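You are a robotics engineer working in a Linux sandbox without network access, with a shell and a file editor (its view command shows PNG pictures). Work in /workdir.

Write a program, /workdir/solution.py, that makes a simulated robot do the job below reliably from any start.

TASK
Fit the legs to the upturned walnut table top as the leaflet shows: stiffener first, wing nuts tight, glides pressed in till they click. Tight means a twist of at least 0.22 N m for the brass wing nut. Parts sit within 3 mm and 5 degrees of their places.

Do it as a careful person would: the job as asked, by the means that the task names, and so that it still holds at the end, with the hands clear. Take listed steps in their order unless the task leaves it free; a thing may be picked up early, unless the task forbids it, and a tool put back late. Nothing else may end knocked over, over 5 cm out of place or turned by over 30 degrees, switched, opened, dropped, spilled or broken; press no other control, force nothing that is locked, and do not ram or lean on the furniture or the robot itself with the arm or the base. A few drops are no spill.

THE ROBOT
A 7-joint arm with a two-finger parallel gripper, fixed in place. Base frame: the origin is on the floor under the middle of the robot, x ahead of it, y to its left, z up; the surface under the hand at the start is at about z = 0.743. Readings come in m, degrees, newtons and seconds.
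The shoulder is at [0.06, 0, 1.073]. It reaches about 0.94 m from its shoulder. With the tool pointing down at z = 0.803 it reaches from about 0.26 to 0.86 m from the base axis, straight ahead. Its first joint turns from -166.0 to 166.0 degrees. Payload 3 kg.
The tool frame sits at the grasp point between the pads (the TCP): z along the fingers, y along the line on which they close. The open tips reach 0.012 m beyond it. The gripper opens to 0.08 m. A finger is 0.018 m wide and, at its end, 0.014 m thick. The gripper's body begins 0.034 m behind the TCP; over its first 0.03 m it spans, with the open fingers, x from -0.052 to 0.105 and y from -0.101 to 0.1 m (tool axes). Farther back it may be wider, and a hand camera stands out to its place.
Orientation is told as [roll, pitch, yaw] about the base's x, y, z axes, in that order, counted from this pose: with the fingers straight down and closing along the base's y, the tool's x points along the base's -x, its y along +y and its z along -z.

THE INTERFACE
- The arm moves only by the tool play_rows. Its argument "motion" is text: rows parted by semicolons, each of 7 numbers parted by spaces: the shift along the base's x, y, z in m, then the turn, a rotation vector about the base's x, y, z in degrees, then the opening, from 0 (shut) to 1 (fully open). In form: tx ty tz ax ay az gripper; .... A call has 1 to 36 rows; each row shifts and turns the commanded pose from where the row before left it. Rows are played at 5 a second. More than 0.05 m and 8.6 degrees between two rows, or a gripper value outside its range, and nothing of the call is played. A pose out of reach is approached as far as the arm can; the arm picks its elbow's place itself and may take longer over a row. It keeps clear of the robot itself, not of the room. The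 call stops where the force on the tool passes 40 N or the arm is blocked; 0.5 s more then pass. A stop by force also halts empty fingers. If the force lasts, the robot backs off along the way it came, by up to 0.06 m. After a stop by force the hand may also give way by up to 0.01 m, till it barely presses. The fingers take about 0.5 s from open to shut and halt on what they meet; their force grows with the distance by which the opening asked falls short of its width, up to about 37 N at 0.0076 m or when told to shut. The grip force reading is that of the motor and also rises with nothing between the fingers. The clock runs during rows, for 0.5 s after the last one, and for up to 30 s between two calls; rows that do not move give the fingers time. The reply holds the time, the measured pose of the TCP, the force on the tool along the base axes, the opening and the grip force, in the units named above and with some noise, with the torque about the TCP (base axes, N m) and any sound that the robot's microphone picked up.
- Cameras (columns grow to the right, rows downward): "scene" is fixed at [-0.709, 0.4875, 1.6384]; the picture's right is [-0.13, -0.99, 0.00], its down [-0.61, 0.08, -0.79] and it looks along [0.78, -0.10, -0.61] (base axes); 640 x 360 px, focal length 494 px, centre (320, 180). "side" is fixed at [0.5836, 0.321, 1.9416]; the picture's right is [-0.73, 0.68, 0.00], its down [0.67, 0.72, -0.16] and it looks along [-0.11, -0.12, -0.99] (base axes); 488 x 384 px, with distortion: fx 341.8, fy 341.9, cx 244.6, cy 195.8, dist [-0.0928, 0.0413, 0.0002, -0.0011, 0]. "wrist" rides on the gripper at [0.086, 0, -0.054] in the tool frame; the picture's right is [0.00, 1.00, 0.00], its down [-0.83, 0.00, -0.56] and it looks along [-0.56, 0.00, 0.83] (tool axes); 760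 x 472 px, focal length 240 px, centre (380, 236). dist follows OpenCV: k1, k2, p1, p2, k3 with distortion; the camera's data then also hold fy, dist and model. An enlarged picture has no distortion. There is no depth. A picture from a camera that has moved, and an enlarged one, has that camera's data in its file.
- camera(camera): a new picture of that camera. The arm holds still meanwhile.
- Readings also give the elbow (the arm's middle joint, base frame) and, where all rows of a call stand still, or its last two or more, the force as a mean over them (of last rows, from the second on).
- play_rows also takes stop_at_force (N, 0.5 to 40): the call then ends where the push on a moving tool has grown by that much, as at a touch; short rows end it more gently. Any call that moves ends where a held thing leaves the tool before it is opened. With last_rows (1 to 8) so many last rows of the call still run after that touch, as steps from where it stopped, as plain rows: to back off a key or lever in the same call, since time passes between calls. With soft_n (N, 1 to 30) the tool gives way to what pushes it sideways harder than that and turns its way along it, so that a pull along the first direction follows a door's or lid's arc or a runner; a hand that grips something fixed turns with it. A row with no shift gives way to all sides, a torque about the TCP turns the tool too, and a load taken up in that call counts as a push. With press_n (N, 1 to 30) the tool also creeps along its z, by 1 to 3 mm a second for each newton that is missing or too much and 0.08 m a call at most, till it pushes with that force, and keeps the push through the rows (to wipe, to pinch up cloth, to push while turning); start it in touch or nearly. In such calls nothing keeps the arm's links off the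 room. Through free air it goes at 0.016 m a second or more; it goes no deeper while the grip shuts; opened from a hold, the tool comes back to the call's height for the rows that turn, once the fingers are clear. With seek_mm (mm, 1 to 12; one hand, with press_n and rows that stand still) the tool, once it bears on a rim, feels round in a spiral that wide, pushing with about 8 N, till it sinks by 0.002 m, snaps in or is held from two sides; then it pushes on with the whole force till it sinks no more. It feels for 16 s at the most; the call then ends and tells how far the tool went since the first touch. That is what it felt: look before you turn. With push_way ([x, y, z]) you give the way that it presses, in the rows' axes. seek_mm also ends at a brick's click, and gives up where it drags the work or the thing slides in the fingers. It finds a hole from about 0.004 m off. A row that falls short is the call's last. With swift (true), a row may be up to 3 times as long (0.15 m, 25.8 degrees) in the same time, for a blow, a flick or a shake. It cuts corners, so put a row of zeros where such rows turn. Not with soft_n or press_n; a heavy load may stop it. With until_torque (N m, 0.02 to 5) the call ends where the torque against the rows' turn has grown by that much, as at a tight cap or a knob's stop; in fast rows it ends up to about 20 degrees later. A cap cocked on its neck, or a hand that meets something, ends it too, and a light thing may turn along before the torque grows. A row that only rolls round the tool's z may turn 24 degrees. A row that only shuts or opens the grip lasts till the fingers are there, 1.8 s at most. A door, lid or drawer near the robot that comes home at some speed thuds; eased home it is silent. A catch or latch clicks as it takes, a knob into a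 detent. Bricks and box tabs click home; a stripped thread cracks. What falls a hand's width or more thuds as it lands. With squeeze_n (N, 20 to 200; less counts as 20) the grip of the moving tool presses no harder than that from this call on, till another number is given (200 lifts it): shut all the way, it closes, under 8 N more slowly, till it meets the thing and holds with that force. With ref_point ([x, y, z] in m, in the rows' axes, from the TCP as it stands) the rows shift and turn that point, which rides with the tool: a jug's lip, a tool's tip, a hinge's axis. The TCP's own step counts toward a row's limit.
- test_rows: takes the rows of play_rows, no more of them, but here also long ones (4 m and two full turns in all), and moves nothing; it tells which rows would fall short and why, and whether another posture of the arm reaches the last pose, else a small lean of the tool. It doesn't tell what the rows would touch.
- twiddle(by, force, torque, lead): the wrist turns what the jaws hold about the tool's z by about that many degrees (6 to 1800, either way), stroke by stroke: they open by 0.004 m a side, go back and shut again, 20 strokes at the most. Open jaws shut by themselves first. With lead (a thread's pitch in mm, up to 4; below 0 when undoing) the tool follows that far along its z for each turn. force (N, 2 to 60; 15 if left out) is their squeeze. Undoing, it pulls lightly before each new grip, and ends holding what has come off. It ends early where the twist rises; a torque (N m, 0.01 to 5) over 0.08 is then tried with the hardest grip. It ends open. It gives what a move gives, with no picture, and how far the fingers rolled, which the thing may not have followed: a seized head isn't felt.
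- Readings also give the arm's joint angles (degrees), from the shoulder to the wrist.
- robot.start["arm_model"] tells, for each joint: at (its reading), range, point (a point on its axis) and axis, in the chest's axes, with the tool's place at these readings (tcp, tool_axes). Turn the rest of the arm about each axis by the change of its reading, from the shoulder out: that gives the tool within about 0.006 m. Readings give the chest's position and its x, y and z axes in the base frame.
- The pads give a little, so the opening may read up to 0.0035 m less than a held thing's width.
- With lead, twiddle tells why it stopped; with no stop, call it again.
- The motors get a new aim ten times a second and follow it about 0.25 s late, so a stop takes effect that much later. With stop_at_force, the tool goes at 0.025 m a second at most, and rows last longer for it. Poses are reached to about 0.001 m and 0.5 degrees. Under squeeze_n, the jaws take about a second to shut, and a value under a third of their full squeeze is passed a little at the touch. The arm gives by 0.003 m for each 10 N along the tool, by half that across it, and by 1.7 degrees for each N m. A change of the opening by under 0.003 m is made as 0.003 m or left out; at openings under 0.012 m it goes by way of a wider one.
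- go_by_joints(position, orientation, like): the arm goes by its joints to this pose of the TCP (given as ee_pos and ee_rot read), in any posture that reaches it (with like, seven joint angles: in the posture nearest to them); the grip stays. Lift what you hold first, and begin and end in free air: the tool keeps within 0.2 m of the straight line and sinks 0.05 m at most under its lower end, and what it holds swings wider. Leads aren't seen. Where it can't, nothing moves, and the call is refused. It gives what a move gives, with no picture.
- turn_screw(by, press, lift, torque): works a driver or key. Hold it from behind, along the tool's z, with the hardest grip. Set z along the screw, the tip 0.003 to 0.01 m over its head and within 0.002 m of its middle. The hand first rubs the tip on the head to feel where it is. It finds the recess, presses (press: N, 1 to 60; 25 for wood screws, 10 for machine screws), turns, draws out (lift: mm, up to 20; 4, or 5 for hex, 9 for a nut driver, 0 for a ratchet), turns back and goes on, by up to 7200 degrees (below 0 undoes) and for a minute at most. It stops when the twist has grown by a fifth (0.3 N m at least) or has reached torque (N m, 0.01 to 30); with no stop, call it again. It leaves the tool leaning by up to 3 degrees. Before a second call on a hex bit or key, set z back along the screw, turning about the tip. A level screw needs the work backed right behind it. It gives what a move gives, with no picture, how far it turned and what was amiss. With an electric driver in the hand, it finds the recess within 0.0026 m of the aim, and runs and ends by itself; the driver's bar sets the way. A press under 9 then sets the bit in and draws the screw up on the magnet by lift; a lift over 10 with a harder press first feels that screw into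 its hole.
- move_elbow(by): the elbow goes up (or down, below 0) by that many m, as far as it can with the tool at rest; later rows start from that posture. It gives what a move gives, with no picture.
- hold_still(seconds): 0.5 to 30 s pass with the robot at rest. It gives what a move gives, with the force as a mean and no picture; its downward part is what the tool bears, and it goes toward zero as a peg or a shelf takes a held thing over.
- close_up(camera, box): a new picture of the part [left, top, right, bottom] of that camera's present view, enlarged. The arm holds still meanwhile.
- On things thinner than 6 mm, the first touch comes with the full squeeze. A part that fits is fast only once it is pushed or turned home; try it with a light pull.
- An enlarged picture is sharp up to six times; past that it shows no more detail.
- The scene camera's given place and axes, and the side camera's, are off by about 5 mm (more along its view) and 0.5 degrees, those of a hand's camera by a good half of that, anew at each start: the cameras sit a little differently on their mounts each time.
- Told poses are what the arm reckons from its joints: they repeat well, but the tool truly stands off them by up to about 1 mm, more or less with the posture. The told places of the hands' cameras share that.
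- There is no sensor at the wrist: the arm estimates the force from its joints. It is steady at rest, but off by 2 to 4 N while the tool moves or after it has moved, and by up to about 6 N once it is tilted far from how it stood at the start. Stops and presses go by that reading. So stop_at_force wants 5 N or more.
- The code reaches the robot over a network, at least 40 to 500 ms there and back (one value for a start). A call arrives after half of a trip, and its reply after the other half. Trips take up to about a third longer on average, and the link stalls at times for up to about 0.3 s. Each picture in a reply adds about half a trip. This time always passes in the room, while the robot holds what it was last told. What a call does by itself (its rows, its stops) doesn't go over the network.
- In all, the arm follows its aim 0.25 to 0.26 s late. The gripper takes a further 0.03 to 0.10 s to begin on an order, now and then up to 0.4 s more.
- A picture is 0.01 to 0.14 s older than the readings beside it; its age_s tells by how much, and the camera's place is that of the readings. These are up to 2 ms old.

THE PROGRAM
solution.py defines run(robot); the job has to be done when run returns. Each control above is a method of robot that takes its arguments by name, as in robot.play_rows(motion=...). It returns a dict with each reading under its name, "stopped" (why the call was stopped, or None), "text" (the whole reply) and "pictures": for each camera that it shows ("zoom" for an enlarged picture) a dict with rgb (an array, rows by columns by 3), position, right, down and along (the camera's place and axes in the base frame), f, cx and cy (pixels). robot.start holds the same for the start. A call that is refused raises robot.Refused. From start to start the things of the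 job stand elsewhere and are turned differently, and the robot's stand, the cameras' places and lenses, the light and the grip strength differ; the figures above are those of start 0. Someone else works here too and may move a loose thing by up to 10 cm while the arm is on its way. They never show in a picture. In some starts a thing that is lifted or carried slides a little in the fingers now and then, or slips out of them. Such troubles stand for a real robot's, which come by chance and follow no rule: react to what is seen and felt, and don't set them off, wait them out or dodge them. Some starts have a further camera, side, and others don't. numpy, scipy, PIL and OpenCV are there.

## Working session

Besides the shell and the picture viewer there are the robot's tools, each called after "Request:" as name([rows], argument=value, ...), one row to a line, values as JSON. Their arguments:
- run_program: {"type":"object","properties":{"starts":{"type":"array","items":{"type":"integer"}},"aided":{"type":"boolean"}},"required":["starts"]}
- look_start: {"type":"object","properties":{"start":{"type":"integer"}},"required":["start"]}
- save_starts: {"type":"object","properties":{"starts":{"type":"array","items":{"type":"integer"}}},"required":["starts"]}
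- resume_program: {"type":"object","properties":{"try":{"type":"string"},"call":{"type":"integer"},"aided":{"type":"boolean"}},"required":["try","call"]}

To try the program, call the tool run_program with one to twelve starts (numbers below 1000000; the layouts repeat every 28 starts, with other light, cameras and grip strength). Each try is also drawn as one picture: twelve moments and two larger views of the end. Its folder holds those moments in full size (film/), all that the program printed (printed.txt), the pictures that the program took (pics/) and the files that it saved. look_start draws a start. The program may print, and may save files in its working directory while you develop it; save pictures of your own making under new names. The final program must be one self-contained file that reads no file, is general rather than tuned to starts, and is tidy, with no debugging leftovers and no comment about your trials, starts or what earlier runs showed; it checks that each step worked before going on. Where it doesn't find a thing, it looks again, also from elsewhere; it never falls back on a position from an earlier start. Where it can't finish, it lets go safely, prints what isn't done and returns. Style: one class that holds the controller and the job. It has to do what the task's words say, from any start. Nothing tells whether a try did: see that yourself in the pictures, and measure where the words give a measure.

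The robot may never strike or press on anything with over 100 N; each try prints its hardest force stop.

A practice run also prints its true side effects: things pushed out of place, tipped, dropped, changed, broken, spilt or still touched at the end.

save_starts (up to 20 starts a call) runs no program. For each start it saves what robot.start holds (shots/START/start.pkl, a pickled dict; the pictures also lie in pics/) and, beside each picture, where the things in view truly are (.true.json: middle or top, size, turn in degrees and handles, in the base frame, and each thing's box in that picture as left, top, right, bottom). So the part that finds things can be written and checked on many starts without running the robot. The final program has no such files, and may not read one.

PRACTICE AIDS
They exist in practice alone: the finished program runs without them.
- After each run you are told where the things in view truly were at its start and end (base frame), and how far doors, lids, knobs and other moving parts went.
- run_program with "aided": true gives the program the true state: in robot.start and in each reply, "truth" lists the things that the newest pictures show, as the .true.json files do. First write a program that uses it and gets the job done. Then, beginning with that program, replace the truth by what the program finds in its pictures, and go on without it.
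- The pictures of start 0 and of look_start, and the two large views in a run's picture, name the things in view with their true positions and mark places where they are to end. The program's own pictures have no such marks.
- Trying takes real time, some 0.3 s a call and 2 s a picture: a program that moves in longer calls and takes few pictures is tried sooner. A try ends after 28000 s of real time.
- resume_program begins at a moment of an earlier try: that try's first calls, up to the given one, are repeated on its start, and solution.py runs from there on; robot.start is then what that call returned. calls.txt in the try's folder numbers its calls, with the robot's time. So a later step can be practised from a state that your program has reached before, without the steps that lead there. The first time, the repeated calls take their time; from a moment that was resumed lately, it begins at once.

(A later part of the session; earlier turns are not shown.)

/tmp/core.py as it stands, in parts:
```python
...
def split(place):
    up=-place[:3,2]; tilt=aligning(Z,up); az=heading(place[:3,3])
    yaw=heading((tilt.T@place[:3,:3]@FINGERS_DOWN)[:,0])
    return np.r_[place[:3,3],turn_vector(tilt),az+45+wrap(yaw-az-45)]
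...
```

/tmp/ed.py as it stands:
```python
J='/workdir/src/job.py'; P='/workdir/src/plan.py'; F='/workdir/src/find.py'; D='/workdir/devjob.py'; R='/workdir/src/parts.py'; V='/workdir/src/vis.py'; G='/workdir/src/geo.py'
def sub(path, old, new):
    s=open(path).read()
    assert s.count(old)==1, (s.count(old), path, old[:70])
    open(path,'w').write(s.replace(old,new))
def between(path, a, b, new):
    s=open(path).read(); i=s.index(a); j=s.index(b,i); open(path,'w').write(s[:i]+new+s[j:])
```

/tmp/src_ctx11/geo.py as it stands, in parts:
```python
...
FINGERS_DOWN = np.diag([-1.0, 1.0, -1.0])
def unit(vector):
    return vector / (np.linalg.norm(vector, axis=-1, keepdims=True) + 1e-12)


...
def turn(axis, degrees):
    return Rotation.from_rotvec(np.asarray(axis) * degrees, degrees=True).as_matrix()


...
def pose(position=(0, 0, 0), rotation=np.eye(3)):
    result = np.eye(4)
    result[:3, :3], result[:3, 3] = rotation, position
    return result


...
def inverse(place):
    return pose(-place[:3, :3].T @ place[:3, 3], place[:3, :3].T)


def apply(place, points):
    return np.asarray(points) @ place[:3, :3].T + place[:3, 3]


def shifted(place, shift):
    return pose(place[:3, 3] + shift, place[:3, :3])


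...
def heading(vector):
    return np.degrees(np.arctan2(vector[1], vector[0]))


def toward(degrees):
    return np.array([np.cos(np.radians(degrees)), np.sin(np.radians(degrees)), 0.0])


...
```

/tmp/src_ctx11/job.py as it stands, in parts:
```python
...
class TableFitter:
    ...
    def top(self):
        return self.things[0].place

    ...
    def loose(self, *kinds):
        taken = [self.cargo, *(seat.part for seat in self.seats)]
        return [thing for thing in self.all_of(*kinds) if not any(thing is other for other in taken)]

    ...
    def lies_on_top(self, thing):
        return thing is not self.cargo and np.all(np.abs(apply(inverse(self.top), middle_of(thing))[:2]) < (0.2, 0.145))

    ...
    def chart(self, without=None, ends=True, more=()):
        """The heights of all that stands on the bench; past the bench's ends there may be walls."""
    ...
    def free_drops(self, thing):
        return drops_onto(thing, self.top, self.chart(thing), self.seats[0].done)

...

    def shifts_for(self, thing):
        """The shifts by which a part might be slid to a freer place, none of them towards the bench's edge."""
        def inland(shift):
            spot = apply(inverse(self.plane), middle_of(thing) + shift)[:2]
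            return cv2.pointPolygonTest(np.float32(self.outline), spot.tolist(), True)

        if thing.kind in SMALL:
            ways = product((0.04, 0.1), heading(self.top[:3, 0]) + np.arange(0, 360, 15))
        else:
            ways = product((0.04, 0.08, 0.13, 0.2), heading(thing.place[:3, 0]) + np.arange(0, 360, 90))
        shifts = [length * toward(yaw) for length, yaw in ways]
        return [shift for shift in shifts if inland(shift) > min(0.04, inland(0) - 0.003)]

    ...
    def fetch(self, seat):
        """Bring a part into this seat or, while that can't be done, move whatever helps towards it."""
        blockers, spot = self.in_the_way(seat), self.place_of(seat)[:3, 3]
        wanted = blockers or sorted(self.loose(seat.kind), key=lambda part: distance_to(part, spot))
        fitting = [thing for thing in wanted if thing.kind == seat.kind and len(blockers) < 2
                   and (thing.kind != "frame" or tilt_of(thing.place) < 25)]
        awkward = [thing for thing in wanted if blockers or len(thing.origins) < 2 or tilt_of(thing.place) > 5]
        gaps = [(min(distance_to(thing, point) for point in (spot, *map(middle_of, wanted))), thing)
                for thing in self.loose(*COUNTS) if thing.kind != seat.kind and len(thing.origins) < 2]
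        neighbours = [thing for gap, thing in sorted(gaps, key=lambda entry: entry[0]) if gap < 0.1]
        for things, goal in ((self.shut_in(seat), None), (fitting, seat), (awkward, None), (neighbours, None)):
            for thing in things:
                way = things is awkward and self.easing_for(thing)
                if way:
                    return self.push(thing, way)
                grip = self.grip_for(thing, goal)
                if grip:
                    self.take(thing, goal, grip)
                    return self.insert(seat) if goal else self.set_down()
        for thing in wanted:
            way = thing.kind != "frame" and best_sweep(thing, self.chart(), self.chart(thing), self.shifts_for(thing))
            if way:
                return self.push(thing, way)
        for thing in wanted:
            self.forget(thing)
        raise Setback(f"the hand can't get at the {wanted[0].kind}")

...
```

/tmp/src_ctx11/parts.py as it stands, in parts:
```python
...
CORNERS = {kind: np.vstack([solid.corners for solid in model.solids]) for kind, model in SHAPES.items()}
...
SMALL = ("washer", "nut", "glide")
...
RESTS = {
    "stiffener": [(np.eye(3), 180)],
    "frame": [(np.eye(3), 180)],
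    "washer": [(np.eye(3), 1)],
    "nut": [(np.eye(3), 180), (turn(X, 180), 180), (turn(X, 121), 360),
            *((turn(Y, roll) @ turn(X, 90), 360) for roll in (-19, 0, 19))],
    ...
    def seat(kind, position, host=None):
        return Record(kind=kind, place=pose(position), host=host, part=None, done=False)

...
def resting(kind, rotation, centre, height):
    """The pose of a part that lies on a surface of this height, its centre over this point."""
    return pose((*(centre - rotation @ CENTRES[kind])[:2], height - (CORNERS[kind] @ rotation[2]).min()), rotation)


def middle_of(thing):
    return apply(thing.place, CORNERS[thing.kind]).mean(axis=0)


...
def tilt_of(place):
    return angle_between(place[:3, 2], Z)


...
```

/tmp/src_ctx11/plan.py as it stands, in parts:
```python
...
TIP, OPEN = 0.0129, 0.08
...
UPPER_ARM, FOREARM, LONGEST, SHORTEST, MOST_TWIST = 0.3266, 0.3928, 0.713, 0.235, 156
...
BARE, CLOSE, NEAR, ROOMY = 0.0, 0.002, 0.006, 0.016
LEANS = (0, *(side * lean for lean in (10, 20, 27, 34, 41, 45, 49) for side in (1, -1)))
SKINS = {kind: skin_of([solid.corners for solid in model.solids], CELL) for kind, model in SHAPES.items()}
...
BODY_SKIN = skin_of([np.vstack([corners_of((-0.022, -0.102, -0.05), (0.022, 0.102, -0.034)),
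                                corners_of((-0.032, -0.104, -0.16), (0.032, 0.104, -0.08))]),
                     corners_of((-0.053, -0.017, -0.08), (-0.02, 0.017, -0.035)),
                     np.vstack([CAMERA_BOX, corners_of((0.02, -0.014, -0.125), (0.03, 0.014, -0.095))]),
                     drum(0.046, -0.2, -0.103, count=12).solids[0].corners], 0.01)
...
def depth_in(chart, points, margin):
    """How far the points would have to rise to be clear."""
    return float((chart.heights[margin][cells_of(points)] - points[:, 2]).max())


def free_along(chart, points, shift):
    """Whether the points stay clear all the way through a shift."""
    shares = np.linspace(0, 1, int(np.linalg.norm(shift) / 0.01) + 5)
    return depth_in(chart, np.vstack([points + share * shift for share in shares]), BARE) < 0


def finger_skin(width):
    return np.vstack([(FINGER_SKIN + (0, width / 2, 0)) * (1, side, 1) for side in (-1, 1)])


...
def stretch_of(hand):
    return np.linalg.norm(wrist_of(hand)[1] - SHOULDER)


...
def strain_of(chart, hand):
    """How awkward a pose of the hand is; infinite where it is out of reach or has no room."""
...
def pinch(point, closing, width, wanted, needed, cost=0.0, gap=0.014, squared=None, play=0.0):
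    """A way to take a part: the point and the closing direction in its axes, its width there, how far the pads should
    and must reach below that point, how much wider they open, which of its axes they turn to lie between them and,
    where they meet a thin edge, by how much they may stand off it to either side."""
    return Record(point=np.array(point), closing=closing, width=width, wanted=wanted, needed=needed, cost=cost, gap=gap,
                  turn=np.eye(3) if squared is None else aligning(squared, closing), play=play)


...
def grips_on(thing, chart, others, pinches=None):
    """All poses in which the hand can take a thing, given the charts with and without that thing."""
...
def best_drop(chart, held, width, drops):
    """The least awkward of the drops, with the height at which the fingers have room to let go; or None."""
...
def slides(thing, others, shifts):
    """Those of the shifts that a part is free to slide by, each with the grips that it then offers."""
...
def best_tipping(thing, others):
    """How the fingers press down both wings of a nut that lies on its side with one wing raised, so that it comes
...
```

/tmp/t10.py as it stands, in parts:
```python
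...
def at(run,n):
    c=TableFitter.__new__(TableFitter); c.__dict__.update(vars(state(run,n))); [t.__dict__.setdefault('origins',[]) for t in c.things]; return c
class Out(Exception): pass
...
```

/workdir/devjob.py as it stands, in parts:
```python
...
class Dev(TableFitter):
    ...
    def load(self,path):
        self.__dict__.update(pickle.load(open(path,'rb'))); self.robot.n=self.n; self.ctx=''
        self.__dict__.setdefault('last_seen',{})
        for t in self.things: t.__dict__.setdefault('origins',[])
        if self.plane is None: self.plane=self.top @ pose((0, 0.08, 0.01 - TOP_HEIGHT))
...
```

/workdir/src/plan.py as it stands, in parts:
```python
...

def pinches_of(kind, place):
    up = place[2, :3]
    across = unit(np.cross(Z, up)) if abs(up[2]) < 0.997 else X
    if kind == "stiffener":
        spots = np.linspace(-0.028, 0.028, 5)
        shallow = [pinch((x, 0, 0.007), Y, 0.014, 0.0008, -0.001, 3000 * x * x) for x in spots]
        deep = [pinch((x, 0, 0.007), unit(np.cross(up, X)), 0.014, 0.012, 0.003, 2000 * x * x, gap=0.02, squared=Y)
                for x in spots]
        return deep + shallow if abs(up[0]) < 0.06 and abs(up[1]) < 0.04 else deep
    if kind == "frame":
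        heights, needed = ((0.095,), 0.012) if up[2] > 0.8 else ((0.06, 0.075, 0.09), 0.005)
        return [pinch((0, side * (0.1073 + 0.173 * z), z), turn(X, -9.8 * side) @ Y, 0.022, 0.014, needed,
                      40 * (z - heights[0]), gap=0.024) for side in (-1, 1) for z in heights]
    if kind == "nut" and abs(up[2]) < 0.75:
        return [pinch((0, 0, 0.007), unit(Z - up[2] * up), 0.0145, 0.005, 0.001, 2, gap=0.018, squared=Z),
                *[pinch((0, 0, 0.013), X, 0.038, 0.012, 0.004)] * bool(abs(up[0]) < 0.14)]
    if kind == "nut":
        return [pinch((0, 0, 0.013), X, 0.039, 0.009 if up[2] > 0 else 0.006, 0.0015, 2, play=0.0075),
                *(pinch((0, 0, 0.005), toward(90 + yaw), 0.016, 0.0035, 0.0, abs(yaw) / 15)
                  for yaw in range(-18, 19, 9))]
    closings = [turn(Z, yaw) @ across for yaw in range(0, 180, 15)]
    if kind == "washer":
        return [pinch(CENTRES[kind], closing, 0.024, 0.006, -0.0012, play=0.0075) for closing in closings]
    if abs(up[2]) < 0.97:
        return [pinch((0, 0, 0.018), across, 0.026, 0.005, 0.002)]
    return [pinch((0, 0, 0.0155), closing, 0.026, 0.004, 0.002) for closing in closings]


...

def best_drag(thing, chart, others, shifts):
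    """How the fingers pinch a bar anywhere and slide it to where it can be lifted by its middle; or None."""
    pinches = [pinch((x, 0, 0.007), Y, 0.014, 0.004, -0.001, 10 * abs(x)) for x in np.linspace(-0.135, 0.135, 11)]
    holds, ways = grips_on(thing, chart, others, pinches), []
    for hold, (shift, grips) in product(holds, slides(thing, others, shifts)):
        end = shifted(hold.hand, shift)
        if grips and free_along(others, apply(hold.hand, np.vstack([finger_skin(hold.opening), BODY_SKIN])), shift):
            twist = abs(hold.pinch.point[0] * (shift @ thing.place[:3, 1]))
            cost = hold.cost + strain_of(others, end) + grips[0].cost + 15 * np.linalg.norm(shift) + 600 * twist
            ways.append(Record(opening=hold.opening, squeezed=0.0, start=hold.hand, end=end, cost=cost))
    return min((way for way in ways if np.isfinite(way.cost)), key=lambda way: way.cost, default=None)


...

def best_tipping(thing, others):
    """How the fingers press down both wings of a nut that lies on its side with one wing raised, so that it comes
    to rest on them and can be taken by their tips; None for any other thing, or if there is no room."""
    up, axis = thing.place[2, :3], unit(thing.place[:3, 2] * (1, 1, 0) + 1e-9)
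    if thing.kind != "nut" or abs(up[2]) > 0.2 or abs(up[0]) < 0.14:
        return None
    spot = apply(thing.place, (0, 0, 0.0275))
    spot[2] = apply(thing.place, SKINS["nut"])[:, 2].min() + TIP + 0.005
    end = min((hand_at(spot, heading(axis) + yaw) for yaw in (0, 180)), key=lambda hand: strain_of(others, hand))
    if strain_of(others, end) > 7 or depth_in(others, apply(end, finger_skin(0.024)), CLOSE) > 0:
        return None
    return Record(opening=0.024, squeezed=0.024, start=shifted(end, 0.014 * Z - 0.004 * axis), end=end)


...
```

View /tmp/m.png

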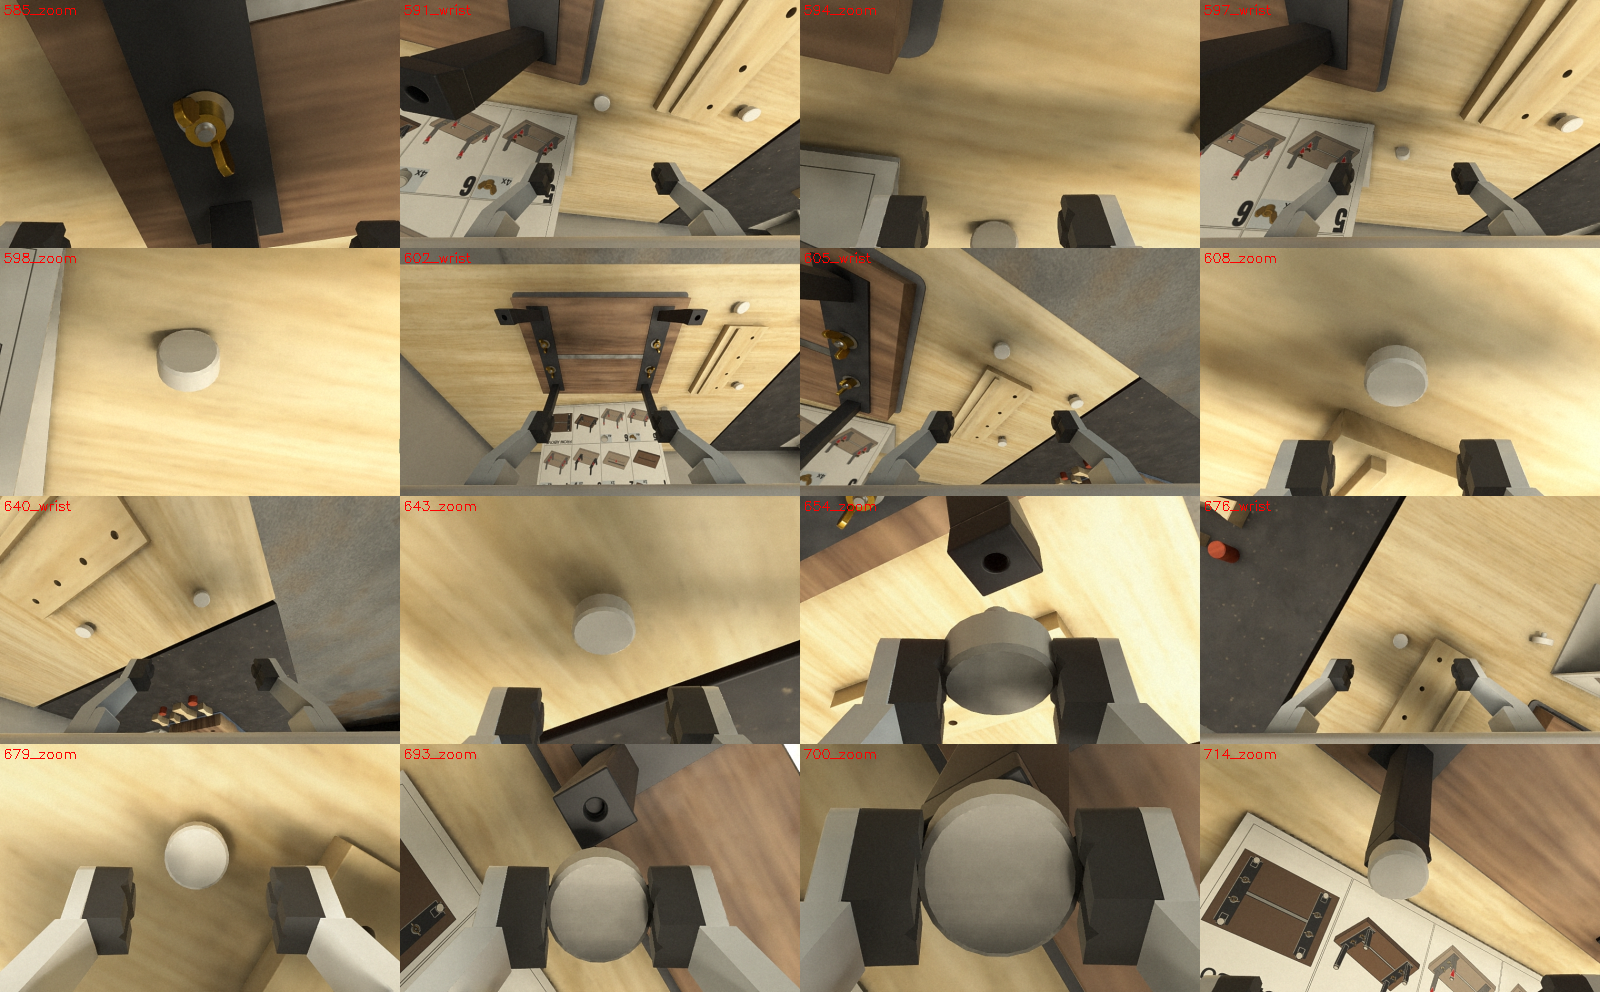

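```bash
cd /workdir; cat dev.py | head -80; cat /tmp/t12.py; ls /tmp/*.pkl; ls shots | head -50; nproc; free -g | head -2
```

```text
import pickle,time,os,glob,json
for _f in ('head','geo','parts','vis','plan','find'):
    if os.path.exists(f'/workdir/src/{_f}.py'): exec(open(f'/workdir/src/{_f}.py').read())
np.set_printoptions(precision=3,suppress=True,linewidth=160)
def mkview(p):
    return Record(image=cv2.GaussianBlur(p['rgb'].astype(np.float32),(0,0),0.8),rgb=p['rgb'],f=p['f'],centre=np.array([p['cx'],p['cy']])-0.5,
      middle=np.array(p['rgb'].shape[1::-1])/2-0.5,free=np.ones(p['rgb'].shape[:2],np.float32),camera=pose(p['position'],Rotation.from_matrix(np.array([p['right'],p['down'],p['along']]).T).as_matrix()),told=pose(p['position'],Rotation.from_matrix(np.array([p['right'],p['down'],p['along']]).T).as_matrix()),blinds=[])
def overlay(view,model,place,im=None,col=(0,255,0)):
    if im is None: im=np.ascontiguousarray((255*(view.image/255.)**0.7).astype(np.uint8))
    s,n=drawn(model,place,view); v=in_sight(model,place,view)
    for p,q in zip(s[v],n[v]):
        t=q[::-1]*(1,-1)*2
        cv2.line(im,tuple(((p-t)*16).astype(int)),tuple(((p+t)*16).astype(int)),col,1,cv2.LINE_AA,4)
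    return im
def sheet(ims,cols,w=None,out='/tmp/a.png'):
    if w: ims=[cv2.resize(i,(w,int(i.shape[0]*w/i.shape[1])),interpolation=cv2.INTER_AREA) for i in ims]
    ims=list(ims)
    while len(ims)%cols: ims.append(ims[0]*0)
    cv2.imwrite(out,np.vstack([np.hstack(ims[k:k+cols]) for k in range(0,len(ims),cols)])[...,::-1])
def load_data(s):
    d=pickle.load(open(sorted(glob.glob(f'/workdir/runs/*_start{s}/data.pkl'))[-1],'rb'))
    for v in d['views']+[d['first']]: v.image=cv2.GaussianBlur(v.rgb.astype(np.float32),(0,0),0.8)
    return d
def run_pics(run):
    """call number -> png path"""
    calls=[l.split() for l in open(f'/workdir/runs/{run}/calls.txt')]
    ns=[int(c[0]) for c in calls if c[-1] in('camera','close_up')]
    files=sorted((f for f in glob.glob(f'/workdir/runs/{run}/pics/*.png') if not os.path.basename(f).startswith('000')),key=lambda f:int(os.path.basename(f).split('_')[0]))
    return dict(zip(ns[-len(files):],files))
def told_view(path):
    p=json.load(open(path[:-4]+'.json')); p['rgb']=cv2.imread(path)[...,::-1].copy(); return view_of(p)
def state(run,n):
    f=[f for f in sorted(glob.glob(f'/workdir/runs/{run}/st/*.pkl')) if int(f[-8:-4])<=n][-1]; return Record(**pickle.load(open(f,'rb')))
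def run_view(run,n):
    with open(f'/workdir/runs/{run}/views.pkl','rb') as f:
        while True:
            d=pickle.load(f)
            if d['n']==n: break
    v=told_view(run_pics(run)[n]); v.hand=d['hand']; v.camera=d['camera']; v.blinds=placed(inverse(inverse(d['hand'])@d['camera']),hand_solids(d['width'])); v.things=d['things']; v.held=d['held']; return v
def load_job():
    exec(open('/workdir/src/job.py').read(),globals())
def offline(run,n):
    """a TableFitter in the state of picture n"""
    load_job(); c=TableFitter.__new__(TableFitter); c.__dict__.update(vars(state(run,n)))
    v=run_view(run,n); c.things=v.things; c.held=v.held
    r=Rotation.from_matrix(v.hand[:3,:3]@FINGERS_DOWN.T).as_euler('xyz',degrees=True)
    c.reading=dict(ee_pos=v.hand[:3,3],ee_rot=r,gripper_width=0.02); return c,v
__name__='x'; exec(open('/tmp/t10.py').read())
c=at('058_start56',116); c.all_of('leaflet')[0].place=c.top@level((0.0946,0.2003,-0.031),3.1); print('gap',decide(c))
rng=np.random.default_rng(int(sys.argv[1])); import collections; C=collections.Counter()
for d in sorted(glob.glob('/workdir/runs/054_*')+glob.glob('/workdir/runs/058_*')):
    r=d.split('/')[-1]; n=int(sorted(glob.glob(d+'/st/*.pkl'))[0][-8:-4])
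    for k in range(6):
        c=at(r,n); t=c.all_of('stiffener')[0]; ot=c.chart(t)
        for _ in range(50):
            p=shifted(t.place,rng.uniform(0.04,0.1)*toward(rng.uniform(0,360))); sk=apply(p,SKINS['stiffener'])
            if depth_in(ot,sk,CLOSE)<0.002 and apply(inverse(c.top),sk)[:,1].min()>-0.215: break
        else: continue
        t.place=p; t0=time.time(); st=decide(c); C[' '.join(s.split()[0]+(':'+s.split()[1] if s.startswith('stage') else '') for s in st)]+=1
        if len(st)>2 or st[-1] in('FAIL','LOOP'): print(r,((inverse(c.top)@p)[:2,3]*1e3).round(),round(heading((inverse(c.top)@p)[:3,0])),'r %.2f'%np.hypot(p[0,3]-0.06,p[1,3]),st,'%.0fs'%(time.time()-t0))
print(C)
/tmp/W.pkl
/tmp/ffset.pkl
0
1
10
11
12
13
2
28
29
3
30
31
32
33
34
35
36
37
38
39
4
40
41
5
6
7
8
9
2
               total        used        free      shared  buff/cache   available
Mem:               3           0           3           0           0           3
```

```bash
cat /tmp/t10.py; cd /workdir; ls runs | grep -E "^05[3-9]|^06" | tr '\n' ' '; ls runs/062_start70/st | tr '\n' ' '
```

```text
exec(open('/workdir/dev.py').read())
import copy,sys
load_job()
def at(run,n):
    c=TableFitter.__new__(TableFitter); c.__dict__.update(vars(state(run,n))); [t.__dict__.setdefault('origins',[]) for t in c.things]; return c
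class Out(Exception): pass
def decide(c):
    """run fetch on paper; returns list of steps"""
    steps=[]
    def take(thing,goal,g):
        steps.append('%s %s x%.0f c%.0f'%('FIT' if goal else 'stage',thing.kind,g.pinch.point[0]*1e3,g.cost))
        if goal: raise Out()
        held=inverse(g.hand)@g.part; d=best_drop(c.chart(thing),held,g.pinch.width,c.free_drops(thing)(held)); thing.origins.append(thing.place); thing.place=d.place
    def push(thing,way):
        s=(way.end-way.start)[:3,3]/(1.15 if way.squeezed else 1); steps.append('%s %s c%.0f'%('sweep' if way.squeezed else 'drag',(thing.place[:3,:3].T@s*1e3).round()[:2],way.cost)); thing.place=shifted(thing.place,s)
    c.take=take; c.push=push; c.set_down=lambda:None
    for i in range(6):
        try: c.fetch(c.seats[0])
        except Out: return steps
        except Setback as e: return steps+['FAIL']
    return steps+['LOOP']
if __name__=='__main__':
    c=at('058_start64',439); t=c.loose('nut')[0]; g=c.grip_for(t,c.seats[10]); print('far nut',g and (g.cost,stretch_of(g.hand),angle_between(g.hand[:3,2],-Z),apply(inverse(g.hand),apply(t.place,g.pinch.point))*1e3))
    c=at('058_start56',116); c.all_of('leaflet')[0].place=c.top@level((0.0946,0.2003,-0.031),3.1); print('gap',decide(c))
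    c=at('058_start56',80); print('far bar',decide(c))
    for d in sorted(glob.glob('/workdir/runs/054_*')+glob.glob('/workdir/runs/058_*')):
        r=d.split('/')[-1]; n=int(sorted(glob.glob(d+'/st/*.pkl'))[0][-8:-4]); c=at(r,n); t0=time.time(); print(r,decide(c),'%.0fs'%(time.time()-t0))
053_start10 053_start11 053_start12 053_start13 053_start6 053_start7 053_start8 053_start9 054_start14 054_start15 054_start16 054_start17 054_start18 054_start19 054_start20 054_start21 055_start0 055_start12 055_start2 055_start5 055_start7 055_start9 056_start11 056_start13 056_start3 056_start5 056_start7 056_start8 057_start1 057_start10 057_start13 057_start14 057_start16 057_start3 057_start4 057_start6 058_start56 058_start57 058_start58 058_start59 058_start60 058_start61 058_start62 058_start63 058_start64 058_start65 058_start66 058_start67 059_start56 060_start56 061_start64 062_start68 062_start69 062_start70 062_start71 062_start72 062_start73 062_start74 062_start75 062_start76 062_start77 062_start84 062_start92 063_start100 063_start101 063_start102 063_start103 063_start104 063_start105 063_start22 063_start23 063_start24 063_start25 063_start26 063_start27 c0057.pkl c0098.pkl c0129.pkl c0157.pkl c0183.pkl c0208.pkl c0233.pkl c0257.pkl c0294.pkl c0320.pkl c0344.pkl c0369.pkl c0397.pkl c0425.pkl c0449.pkl c0469.pkl c0497.pkl c0504.pkl c0531.pkl c0538.pkl c0565.pkl c0572.pkl c0599.pkl 
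```

```bash
cat > /tmp/t20.py <<'E'
__name__='x'; exec(open('/tmp/t10.py').read())
import collections
def decide2(c,seat):
    steps=[]
    def take(thing,goal,g):
        steps.append('%s:%s c%.0f'%('FIT' if goal else 'stage',thing.kind,g.cost))
        if goal: raise Out()
        held=inverse(g.hand)@g.part; d=best_drop(c.chart(thing),held,g.pinch.width,c.free_drops(thing)(held)); thing.origins.append(thing.place); thing.place=d.place
        if thing.kind==seat.kind: raise Out()
    def push(thing,way):
        s=(way.end-way.start)[:3,3]
        if not hasattr(way,'cost'): steps.append('tip'); raise Out()
        s=getattr(way,'shift',s/(1.15 if way.squeezed else 1)); steps.append('%s %s o%.0f c%.0f'%('sweep' if way.squeezed else 'drag',(c.top[:3,:3].T@s*1e3).round()[:2],way.opening*1e3,way.cost)); thing.place=shifted(thing.place,s)
    c.take=take; c.push=push; c.set_down=lambda:None
    for i in range(5):
        try: c.fetch(seat)
        except Out: return steps
        except Setback as e: return steps+['FAIL']
    return steps+['LOOP']
def cases(seed,per=3):
    rng=np.random.default_rng(seed)
    for d in sorted(glob.glob('/workdir/runs/054_*')+glob.glob('/workdir/runs/058_*')+glob.glob('/workdir/runs/062_*')):
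        r=d.split('/')[-1]; first={}
        for f in sorted(glob.glob(d+'/st/*.pkl')):
            s=pickle.load(open(f,'rb')); k=next(x.kind for x in s['seats'] if not x.done); first.setdefault(k,int(f[-8:-4]))
        for kind in SMALL:
            if kind not in first: continue
            for j in range(per):
                c=at(r,first[kind]); L=c.loose(kind)
                if not L: continue
                t=L[rng.integers(len(L))]; c.things=[o for o in c.things if o is t or not any(o is l for l in L)]; ot=c.chart(t)
                for _ in range(50):
                    rot=np.eye(3) if kind=='washer' or rng.random()<0.6 else turn(X,90) if kind=='glide' else RESTS['nut'][rng.integers(6)][0]
                    p=resting(kind,turn(Z,rng.uniform(0,360))@rot,t.place[:3,3]+rng.uniform(0.06,0.1)*toward(rng.uniform(0,360)),c.bench); sk=apply(p,SKINS[kind])
                    loc=apply(inverse(c.top),sk)
                    if depth_in(ot,sk,NEAR)<0.002 and loc[:,1].min()>-0.195 and abs(loc[:,0]).max()<0.6: break
                else: continue
                t.place=p; yield r,first[kind],c,t
def tell(r,c,t,st,dt):
    p=t.origins[0] if t.origins else t.p0
    print(r,t.kind,((inverse(c.top)@t.p0)[:2,3]*1e3).round(),'tilt %.0f'%tilt_of(t.p0),'r %.3f'%np.hypot(t.p0[0,3]-0.06,t.p0[1,3]),st,'%.0fs'%dt,flush=True)
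if sys.argv[1]!='none':
  C=collections.Counter(); hard=[]
  for r,n,c,t in cases(int(sys.argv[1])):
    t.p0=t.place.copy(); keep=pickle.dumps(c.__dict__); t0=time.time()
    st=decide2(c,next(x for x in c.seats if not x.done)); C[' '.join(s.split()[0].split(':')[0] for s in st)]+=1
    if len(st)>1 or st[-1] in('FAIL','LOOP'): tell(r,c,t,st,time.time()-t0); hard.append((r,keep))
  print(C); pickle.dump(hard,open('/tmp/hard%s.pkl'%sys.argv[1],'wb'))
E
cd /workdir; export OMP_NUM_THREADS=1 OPENBLAS_NUM_THREADS=1; (timeout 570 python3 /tmp/t20.py 1 > /tmp/o1.txt 2>&1 &) ; timeout 570 python3 /tmp/t20.py 2 > /tmp/o2.txt 2>&1; sleep 5; cat /tmp/o1.txt /tmp/o2.txt | cut -c1-190
```

```text
054_start14 glide [-564. -166.] tilt 90 r 0.700 ['sweep [39. 10.] o12 c4', 'FIT:glide c7'] 1s
054_start20 glide [-570.  102.] tilt 90 r 0.843 ['sweep [71. 71.] o12 c13', 'FIT:glide c5'] 5s
058_start59 glide [-194. -187.] tilt 90 r 0.318 ['sweep [-97.  26.] o12 c11', 'stage:glide c7'] 4s
058_start60 nut [473. 139.] tilt 0 r 0.899 ['FAIL'] 13s
058_start60 glide [-370.  196.] tilt 90 r 0.874 ['sweep [-39. -10.] o12 c50', 'FAIL'] 22s
058_start61 glide [-468.  264.] tilt 90 r 0.866 ['sweep [-87. -50.] o12 c39', 'sweep [-0. 40.] o12 c43', 'FAIL'] 28s
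058_start62 glide [-335.  211.] tilt 90 r 0.847 ['sweep [-40.   0.] o12 c40', 'sweep [-39.  10.] o12 c42', 'FAIL'] 39s
058_start63 glide [-242.  -98.] tilt 90 r 0.517 ['sweep [-28. -28.] o12 c7', 'stage:glide c9'] 4s
058_start64 nut [490. 211.] tilt 90 r 0.926 ['FAIL'] 11s
058_start65 glide [-347.  338.] tilt 0 r 0.956 ['FAIL'] 11s
058_start66 glide [-264.  356.] tilt 0 r 0.881 ['FAIL'] 8s
062_start71 glide [-293.  318.] tilt 0 r 0.903 ['FAIL'] 9s
062_start73 glide [-234.  313.] tilt 90 r 0.829 ['sweep [ 0. 40.] o12 c39', 'FAIL'] 12s
062_start75 glide [-372.  318.] tilt 90 r 0.868 ['sweep [20. 35.] o12 c46', 'FAIL'] 21s
062_start76 glide [-19. 170.] tilt 90 r 0.662 ['FAIL'] 2s
062_start77 glide [-189.  198.] tilt 90 r 0.773 ['sweep [-97. -26.] o12 c12', 'stage:glide c28'] 6s
062_start92 glide [-521.  116.] tilt 90 r 0.836 ['sweep [-26. -97.] o12 c10', 'FIT:glide c6'] 6s
Counter({'FIT': 218, 'stage': 34, 'tip': 7, 'FAIL': 6, 'sweep FIT': 3, 'sweep stage': 3, 'sweep FAIL': 3, 'sweep sweep FAIL': 2})
054_start15 glide [-463.  129.] tilt 90 r 0.831 ['sweep [ 97. -26.] o12 c11', 'FIT:glide c8'] 3s
054_start18 glide [-563.  -50.] tilt 90 r 0.634 ['sweep [ -0. 100.] o12 c38', 'sweep [ -0. 100.] o12 c38', 'sweep [39. 10.] o12 c7', 'stage:glide c28'] 22s
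054_start18 glide [-586.  -52.] tilt 90 r 0.651 ['sweep [-10.  39.] o12 c46', 'FAIL'] 11s
054_start19 glide [-283.  305.] tilt 90 r 0.808 ['sweep [-71. -71.] o12 c13', 'stage:glide c7'] 13s
054_start20 glide [-419. -133.] tilt 90 r 0.573 ['sweep [-40.  -0.] o12 c2', 'stage:glide c8'] 3s
058_start57 glide [-432.    4.] tilt 90 r 0.755 ['sweep [-10.  39.] o12 c6', 'stage:glide c25'] 2s
058_start60 glide [-579.   23.] tilt 90 r 0.838 ['sweep [ 20. -35.] o12 c14', 'FIT:glide c7'] 4s
058_start62 glide [-403.  231.] tilt 90 r 0.896 ['FAIL'] 12s
058_start63 glide [-329.  257.] tilt 90 r 0.864 ['sweep [-87. -50.] o12 c25', 'stage:glide c34'] 14s
058_start63 glide [-460.  273.] tilt 0 r 0.945 ['FAIL'] 13s
058_start64 nut [489. 196.] tilt 180 r 0.914 ['FAIL'] 13s
062_start68 nut [141. 222.] tilt 121 r 0.665 ['sweep [100.   0.] o12 c12', 'stage:nut c32'] 6s
062_start68 glide [-483.  273.] tilt 0 r 0.909 ['FAIL'] 13s
062_start69 glide [-305.  355.] tilt 0 r 0.875 ['FAIL'] 11s
062_start69 glide [-366.  355.] tilt 90 r 0.900 ['FAIL'] 8s
062_start71 glide [-270.  164.] tilt 90 r 0.754 ['sweep [-39. -10.] o12 c3', 'stage:glide c10'] 4s
062_start74 nut [423. 168.] tilt 90 r 0.801 ['sweep [-10. -39.] o12 c6', 'tip'] 3s
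062_start75 nut [266. 250.] tilt 0 r 0.654 ['sweep [-20. -35.] o12 c18', 'FIT:nut c10'] 10s
062_start76 glide [-28. 181.] tilt 90 r 0.673 ['FAIL'] 2s
062_start92 glide [-539.  158.] tilt 90 r 0.880 ['sweep [28. 28.] o12 c46', 'sweep [87. 50.] o12 c46', 'sweep [-87. -50.] o12 c43', 'sweep [87. 50.] o12 c46', 'sweep [-87. -50.] o12 c43', 'L
Counter({'FIT': 215, 'stage': 30, 'tip': 11, 'FAIL': 7, 'sweep stage': 6, 'sweep FIT': 3, 'sweep sweep sweep stage': 1, 'sweep FAIL': 1, 'sweep tip': 1, 'sweep sweep sweep sweep sweep LOOP':
```

```bash
cd /workdir; cat > /tmp/e1.py <<'E'
exec(open('/tmp/ed.py').read())
between(P,'def best_drag(','def best_tipping(','''def holds_of(thing):
    """The pinches that are good enough to slide a part by: all along a bar, and across a small part every way."""
    if thing.kind == "stiffener":
        return [pinch((x, 0, 0.007), Y, 0.014, 0.004, -0.001, 10 * abs(x)) for x in np.linspace(-0.135, 0.135, 11)]
    holds = []
    for yaw in range(0, 180, 15):
        axes = thing.place[:3, :3].T @ turn(Z, yaw)
        spread = CORNERS[thing.kind] @ axes
        middle = axes @ (spread.min(axis=0) + spread.max(axis=0)) / 2
        holds.append(pinch(middle, axes[:, 0], np.ptp(spread[:, 0]), 0.004, -0.001, 6))
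    return holds


def best_drag(thing, chart, others, moves):
    """How the fingers pinch a part and slide it by one of these moves to where it can be lifted; or None."""
    ways = []
    for hold, (shift, grips) in product(grips_on(thing, chart, others, holds_of(thing))[:40], moves):
        end = shifted(hold.hand, shift)
        if grips and free_along(others, apply(hold.hand, np.vstack([finger_skin(hold.opening), BODY_SKIN])), shift):
            twist = abs(hold.pinch.point[0] * (shift @ thing.place[:3, 1]))
            cost = hold.cost + strain_of(others, end) + grips[0].cost + 15 * np.linalg.norm(shift) + 600 * twist
            ways.append(Record(opening=hold.opening, squeezed=0.0, start=hold.hand, end=end, cost=cost))
    return min((way for way in ways if np.isfinite(way.cost)), key=lambda way: way.cost, default=None)


def best_sweep(thing, chart, others, moves):
    """How the narrowed fingers, or one of the open ones, push a part by one of these moves, best to where
    it can be taken; or None."""
    skin, best = apply(thing.place, SKINS[thing.kind][::5]), None
    middle = skin.mean(axis=0)
    for side, (shift, grips) in product((0, -1, 1), moves):
        ahead, length, opening = unit(shift), np.linalg.norm(shift), OPEN if side else 0.012
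        toil = 5 * abs(side) + (grips[0].cost + 60 * length if grips else 40 - 60 * length)
        for yaw, lean, aside in product(range(0, 360, 30), LEANS[:11], (0, -0.005, 0.005, -0.01, 0.01)):
            if best and toil + 500 * abs(aside) > best.cost or side and abs(aside) > 0.005:
                continue
            rotation = turn(Z, heading(ahead) + yaw) @ turn(Y, lean) @ FINGERS_DOWN
            fingers = finger_skin(opening) @ rotation.T
            tips = fingers[(fingers[:, 2] < fingers[:, 2].min() + 0.012) & (side * fingers @ rotation[:, 1] >= 0)]
            spot = (middle - tips.mean(axis=0)) * (1, 1, 0) + (skin[:, 2].min() + 0.002 - tips[:, 2].min()) * Z
            spot += aside * np.cross(Z, ahead) - (((tips + spot) @ ahead).max() - (skin @ ahead).min() + 0.006) * ahead
            start, end, fingers = pose(spot, rotation), pose(spot + 1.15 * shift, rotation), fingers + spot
            if (stretch_of(start) < LONGEST and depth_in(chart, fingers, BARE) < 0
                    and free_along(others, fingers, 1.15 * shift)):
                cost = toil + 500 * abs(aside) + max(strain_of(chart, start), strain_of(others, end))
                if cost < (best.cost if best else np.inf):
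                    best = Record(opening=opening, squeezed=opening, start=start, end=end, cost=cost)
    return best


''')
between(J,'    def shifts_for(','    def push(','''    def slide_for(self, thing, *means):
        """The best of these means to slide a part to a freer place, but not towards the bench's edge; or None."""
        def inland(shift):
            spot = apply(inverse(self.plane), middle_of(thing) + shift)[:2]
            return cv2.pointPolygonTest(np.float32(self.outline), spot.tolist(), True)

        if thing.kind in SMALL:
            ways = product((0.04, 0.1), heading(self.top[:3, 0]) + np.arange(0, 360, 15))
        else:
            ways = product((0.04, 0.08, 0.13, 0.2), heading(thing.place[:3, 0]) + np.arange(0, 360, 90))
        chart, others, shifts = self.chart(), self.chart(thing), [length * toward(yaw) for length, yaw in ways]
        moves = slides(thing, others, [shift for shift in shifts if inland(shift) > min(0.04, inland(0) - 0.003)])
        found = [best(thing, chart, others, moves) for best in means]
        return min(filter(None, found), key=lambda way: way.cost, default=None)

    def easing_for(self, thing):
        """How a part can be made easier to take without lifting it; or None."""
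        if thing.kind == "stiffener" and tilt_of(thing.place) < 1.5 and not self.lies_on_top(thing):
            return self.slide_for(thing, best_drag)
        return best_tipping(thing, self.chart(thing))

''')
sub(J,'''way = thing.kind != "frame" and best_sweep(thing, self.chart(), self.chart(thing), self.shifts_for(thing))''','''way = thing.kind != "frame" and self.slide_for(thing, best_drag, best_sweep)''')
E
python3 /tmp/e1.py; cat > /tmp/t21.py <<'E'
import sys; N=sys.argv[1]; sys.argv[1]='none'; exec(open('/tmp/t20.py').read())
for r,keep in pickle.load(open('/tmp/hard%s.pkl'%N,'rb')):
    c=TableFitter.__new__(TableFitter); c.__dict__.update(pickle.loads(keep)); t=next(t for t in c.things if hasattr(t,'p0')); t0=time.time()
    if np.hypot(t.p0[0,3]-0.06,t.p0[1,3])>0.92: continue
    tell(r,c,t,decide2(c,next(x for x in c.seats if not x.done)),time.time()-t0)
E
export OMP_NUM_THREADS=1 OPENBLAS_NUM_THREADS=1; (timeout 570 python3 /tmp/t21.py 1 > /tmp/o1.txt 2>&1 &) ; timeout 570 python3 /tmp/t21.py 2 > /tmp/o2.txt 2>&1; sleep 5; cat /tmp/o1.txt /tmp/o2.txt | cut -c1-190
```

```text
054_start14 glide [-564. -166.] tilt 90 r 0.700 ['sweep [39. 10.] o12 c4', 'FIT:glide c7'] 2s
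054_start20 glide [-570.  102.] tilt 90 r 0.843 ['drag [100.   0.] o39 c10', 'FIT:glide c5'] 4s
058_start59 glide [-194. -187.] tilt 90 r 0.318 ['sweep [-97.  26.] o12 c11', 'stage:glide c7'] 5s
058_start60 nut [473. 139.] tilt 0 r 0.899 ['sweep [ 35. -20.] o80 c48', 'sweep [-28.  28.] o80 c51', 'FAIL'] 26s
058_start60 glide [-370.  196.] tilt 90 r 0.874 ['sweep [40. -0.] o80 c20', 'stage:glide c31'] 7s
058_start61 glide [-468.  264.] tilt 90 r 0.866 ['drag [ 71. -71.] o38 c14', 'stage:glide c7'] 8s
058_start62 glide [-335.  211.] tilt 90 r 0.847 ['drag [ 50. -87.] o39 c14', 'stage:glide c7'] 9s
058_start63 glide [-242.  -98.] tilt 90 r 0.517 ['drag [-39. -10.] o39 c7', 'stage:glide c8'] 6s
058_start66 glide [-264.  356.] tilt 0 r 0.881 ['FAIL'] 8s
062_start71 glide [-293.  318.] tilt 0 r 0.903 ['FAIL'] 8s
062_start73 glide [-234.  313.] tilt 90 r 0.829 ['drag [-50. -87.] o35 c11', 'stage:glide c8'] 6s
062_start75 glide [-372.  318.] tilt 90 r 0.868 ['sweep [40.  0.] o80 c17', 'stage:glide c30'] 6s
062_start76 glide [-19. 170.] tilt 90 r 0.662 ['FAIL'] 4s
062_start77 glide [-189.  198.] tilt 90 r 0.773 ['sweep [-97. -26.] o12 c12', 'stage:glide c28'] 6s
062_start92 glide [-521.  116.] tilt 90 r 0.836 ['drag [-26. -97.] o37 c10', 'FIT:glide c6'] 5s
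054_start15 glide [-463.  129.] tilt 90 r 0.831 ['drag [100.  -0.] o39 c10', 'stage:glide c8'] 4s
054_start18 glide [-563.  -50.] tilt 90 r 0.634 ['sweep [ 39. -10.] o80 c15', 'stage:glide c29'] 21s
054_start18 glide [-586.  -52.] tilt 90 r 0.651 ['drag [71. 71.] o40 c20', 'FIT:glide c6'] 18s
054_start19 glide [-283.  305.] tilt 90 r 0.808 ['drag [-50. -87.] o40 c12', 'stage:glide c7'] 12s
054_start20 glide [-419. -133.] tilt 90 r 0.573 ['sweep [-40.  -0.] o12 c2', 'stage:glide c8'] 5s
058_start57 glide [-432.    4.] tilt 90 r 0.755 ['sweep [-10.  39.] o12 c6', 'stage:glide c25'] 3s
058_start60 glide [-579.   23.] tilt 90 r 0.838 ['drag [ 87. -50.] o40 c10', 'FIT:glide c8'] 4s
058_start62 glide [-403.  231.] tilt 90 r 0.896 ['sweep [35. 20.] o80 c52', 'FAIL'] 17s
058_start63 glide [-329.  257.] tilt 90 r 0.864 ['drag [-20. -35.] o40 c18', 'stage:glide c30'] 8s
058_start64 nut [489. 196.] tilt 180 r 0.914 ['FAIL'] 9s
062_start68 nut [141. 222.] tilt 121 r 0.665 ['sweep [100.   0.] o12 c12', 'stage:nut c32'] 8s
062_start68 glide [-483.  273.] tilt 0 r 0.909 ['FAIL'] 10s
062_start69 glide [-305.  355.] tilt 0 r 0.875 ['FAIL'] 9s
062_start69 glide [-366.  355.] tilt 90 r 0.900 ['FAIL'] 5s
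062_start71 glide [-270.  164.] tilt 90 r 0.754 ['sweep [-39. -10.] o12 c3', 'stage:glide c10'] 6s
062_start74 nut [423. 168.] tilt 90 r 0.801 ['sweep [-10. -39.] o12 c6', 'tip'] 4s
062_start75 nut [266. 250.] tilt 0 r 0.654 ['sweep [ 26. -97.] o80 c15', 'FIT:nut c1'] 16s
062_start76 glide [-28. 181.] tilt 90 r 0.673 ['FAIL'] 4s
062_start92 glide [-539.  158.] tilt 90 r 0.880 ['drag [ 26. -97.] o39 c18', 'stage:glide c9'] 6s
```

```bash
cd /workdir; cp -r src /tmp/src_drag; cat > /tmp/e2.py <<'E'
exec(open('/tmp/ed.py').read())
between(P,'def holds_of(','        end = shifted(hold.hand, shift)','''def best_drag(thing, chart, others, moves):
    """How the fingers pinch a bar anywhere and slide it by one of these moves to where it can be lifted; or None."""
    pinches = [pinch((x, 0, 0.007), Y, 0.014, 0.004, -0.001, 10 * abs(x)) for x in np.linspace(-0.135, 0.135, 11)]
    ways = []
    for hold, (shift, grips) in product(grips_on(thing, chart, others, pinches), moves):
''')
sub(P,'''def pinches_of(kind, place):''','''def makeshift(kind, closing, up):
    """A pinch over a part's outermost points, which serves only to lift it to a better place."""
    axes = np.array([closing, np.cross(up, closing), up])
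    spread = CORNERS[kind] @ axes.T
    return pinch((spread.min(axis=0) + spread.max(axis=0)) / 2 @ axes, closing, np.ptp(spread[:, 0]), 0.005, 0.002, 15)


def pinches_of(kind, place):''')
sub(P,'''        return [pinch((0, 0, 0.018), across, 0.026, 0.005, 0.002)]
''','''        return [pinch((0, 0, 0.018), across, 0.026, 0.005, 0.002),
                *(makeshift(kind, turn(up, yaw) @ across, up) for yaw in range(45, 136, 15))]
''')
sub(J,'''    def slide_for(self, thing, *means):
        """The best of these means to slide a part to a freer place, but not towards the bench's edge; or None."""''','''    def slide_for(self, thing, planner):
        """The planner's best way to slide a part to a freer place, but not towards the bench's edge; or None."""''')
between(J,'        chart, others, shifts = self.chart(), self.chart(thing), [','    def easing_for(','''        others, shifts = self.chart(thing), [length * toward(yaw) for length, yaw in ways]
        shifts = [shift for shift in shifts if inland(shift) > min(0.04, inland(0) - 0.003)]
        return planner(thing, self.chart(), others, slides(thing, others, shifts))

''')
sub(J,'self.slide_for(thing, best_drag, best_sweep)','self.slide_for(thing, best_sweep)')
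E
python3 /tmp/e2.py; export OMP_NUM_THREADS=1 OPENBLAS_NUM_THREADS=1; (timeout 570 python3 /tmp/t21.py 1 > /tmp/o1.txt 2>&1 &) ; timeout 570 python3 /tmp/t21.py 2 > /tmp/o2.txt 2>&1; sleep 5; cat /tmp/o1.txt /tmp/o2.txt | cut -c1-190
```

```text
054_start14 glide [-564. -166.] tilt 90 r 0.700 ['stage:glide c24'] 5s
054_start20 glide [-570.  102.] tilt 90 r 0.843 ['stage:glide c28'] 2s
058_start59 glide [-194. -187.] tilt 90 r 0.318 ['stage:glide c37'] 3s
058_start60 nut [473. 139.] tilt 0 r 0.899 ['sweep [ 35. -20.] o80 c48', 'sweep [-28.  28.] o80 c51', 'FAIL'] 28s
058_start60 glide [-370.  196.] tilt 90 r 0.874 ['sweep [40. -0.] o80 c20', 'stage:glide c31'] 8s
058_start61 glide [-468.  264.] tilt 90 r 0.866 ['stage:glide c31'] 2s
058_start62 glide [-335.  211.] tilt 90 r 0.847 ['stage:glide c42'] 1s
058_start63 glide [-242.  -98.] tilt 90 r 0.517 ['stage:glide c26'] 5s
058_start66 glide [-264.  356.] tilt 0 r 0.881 ['FAIL'] 8s
062_start71 glide [-293.  318.] tilt 0 r 0.903 ['FAIL'] 8s
062_start73 glide [-234.  313.] tilt 90 r 0.829 ['stage:glide c28'] 2s
062_start75 glide [-372.  318.] tilt 90 r 0.868 ['sweep [40.  0.] o80 c17', 'stage:glide c30'] 6s
062_start76 glide [-19. 170.] tilt 90 r 0.662 ['stage:glide c49'] 1s
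062_start77 glide [-189.  198.] tilt 90 r 0.773 ['stage:glide c28'] 1s
062_start92 glide [-521.  116.] tilt 90 r 0.836 ['stage:glide c28'] 4s
054_start15 glide [-463.  129.] tilt 90 r 0.831 ['stage:glide c26'] 3s
054_start18 glide [-563.  -50.] tilt 90 r 0.634 ['stage:glide c31'] 1s
054_start18 glide [-586.  -52.] tilt 90 r 0.651 ['stage:glide c28'] 1s
054_start19 glide [-283.  305.] tilt 90 r 0.808 ['stage:glide c42'] 2s
054_start20 glide [-419. -133.] tilt 90 r 0.573 ['stage:glide c25'] 11s
058_start57 glide [-432.    4.] tilt 90 r 0.755 ['stage:glide c28'] 2s
058_start60 glide [-579.   23.] tilt 90 r 0.838 ['stage:glide c26'] 1s
058_start62 glide [-403.  231.] tilt 90 r 0.896 ['sweep [35. 20.] o80 c52', 'FAIL'] 22s
058_start63 glide [-329.  257.] tilt 90 r 0.864 ['stage:glide c48'] 0s
058_start64 nut [489. 196.] tilt 180 r 0.914 ['FAIL'] 9s
062_start68 nut [141. 222.] tilt 121 r 0.665 ['sweep [100.   0.] o12 c12', 'stage:nut c32'] 8s
062_start68 glide [-483.  273.] tilt 0 r 0.909 ['FAIL'] 11s
062_start69 glide [-305.  355.] tilt 0 r 0.875 ['FAIL'] 10s
062_start69 glide [-366.  355.] tilt 90 r 0.900 ['FAIL'] 6s
062_start71 glide [-270.  164.] tilt 90 r 0.754 ['stage:glide c26'] 7s
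062_start74 nut [423. 168.] tilt 90 r 0.801 ['sweep [-10. -39.] o12 c6', 'tip'] 3s
062_start75 nut [266. 250.] tilt 0 r 0.654 ['sweep [ 26. -97.] o80 c15', 'FIT:nut c1'] 15s
062_start76 glide [-28. 181.] tilt 90 r 0.673 ['FAIL'] 6s
062_start92 glide [-539.  158.] tilt 90 r 0.880 ['stage:glide c30'] 1s
```

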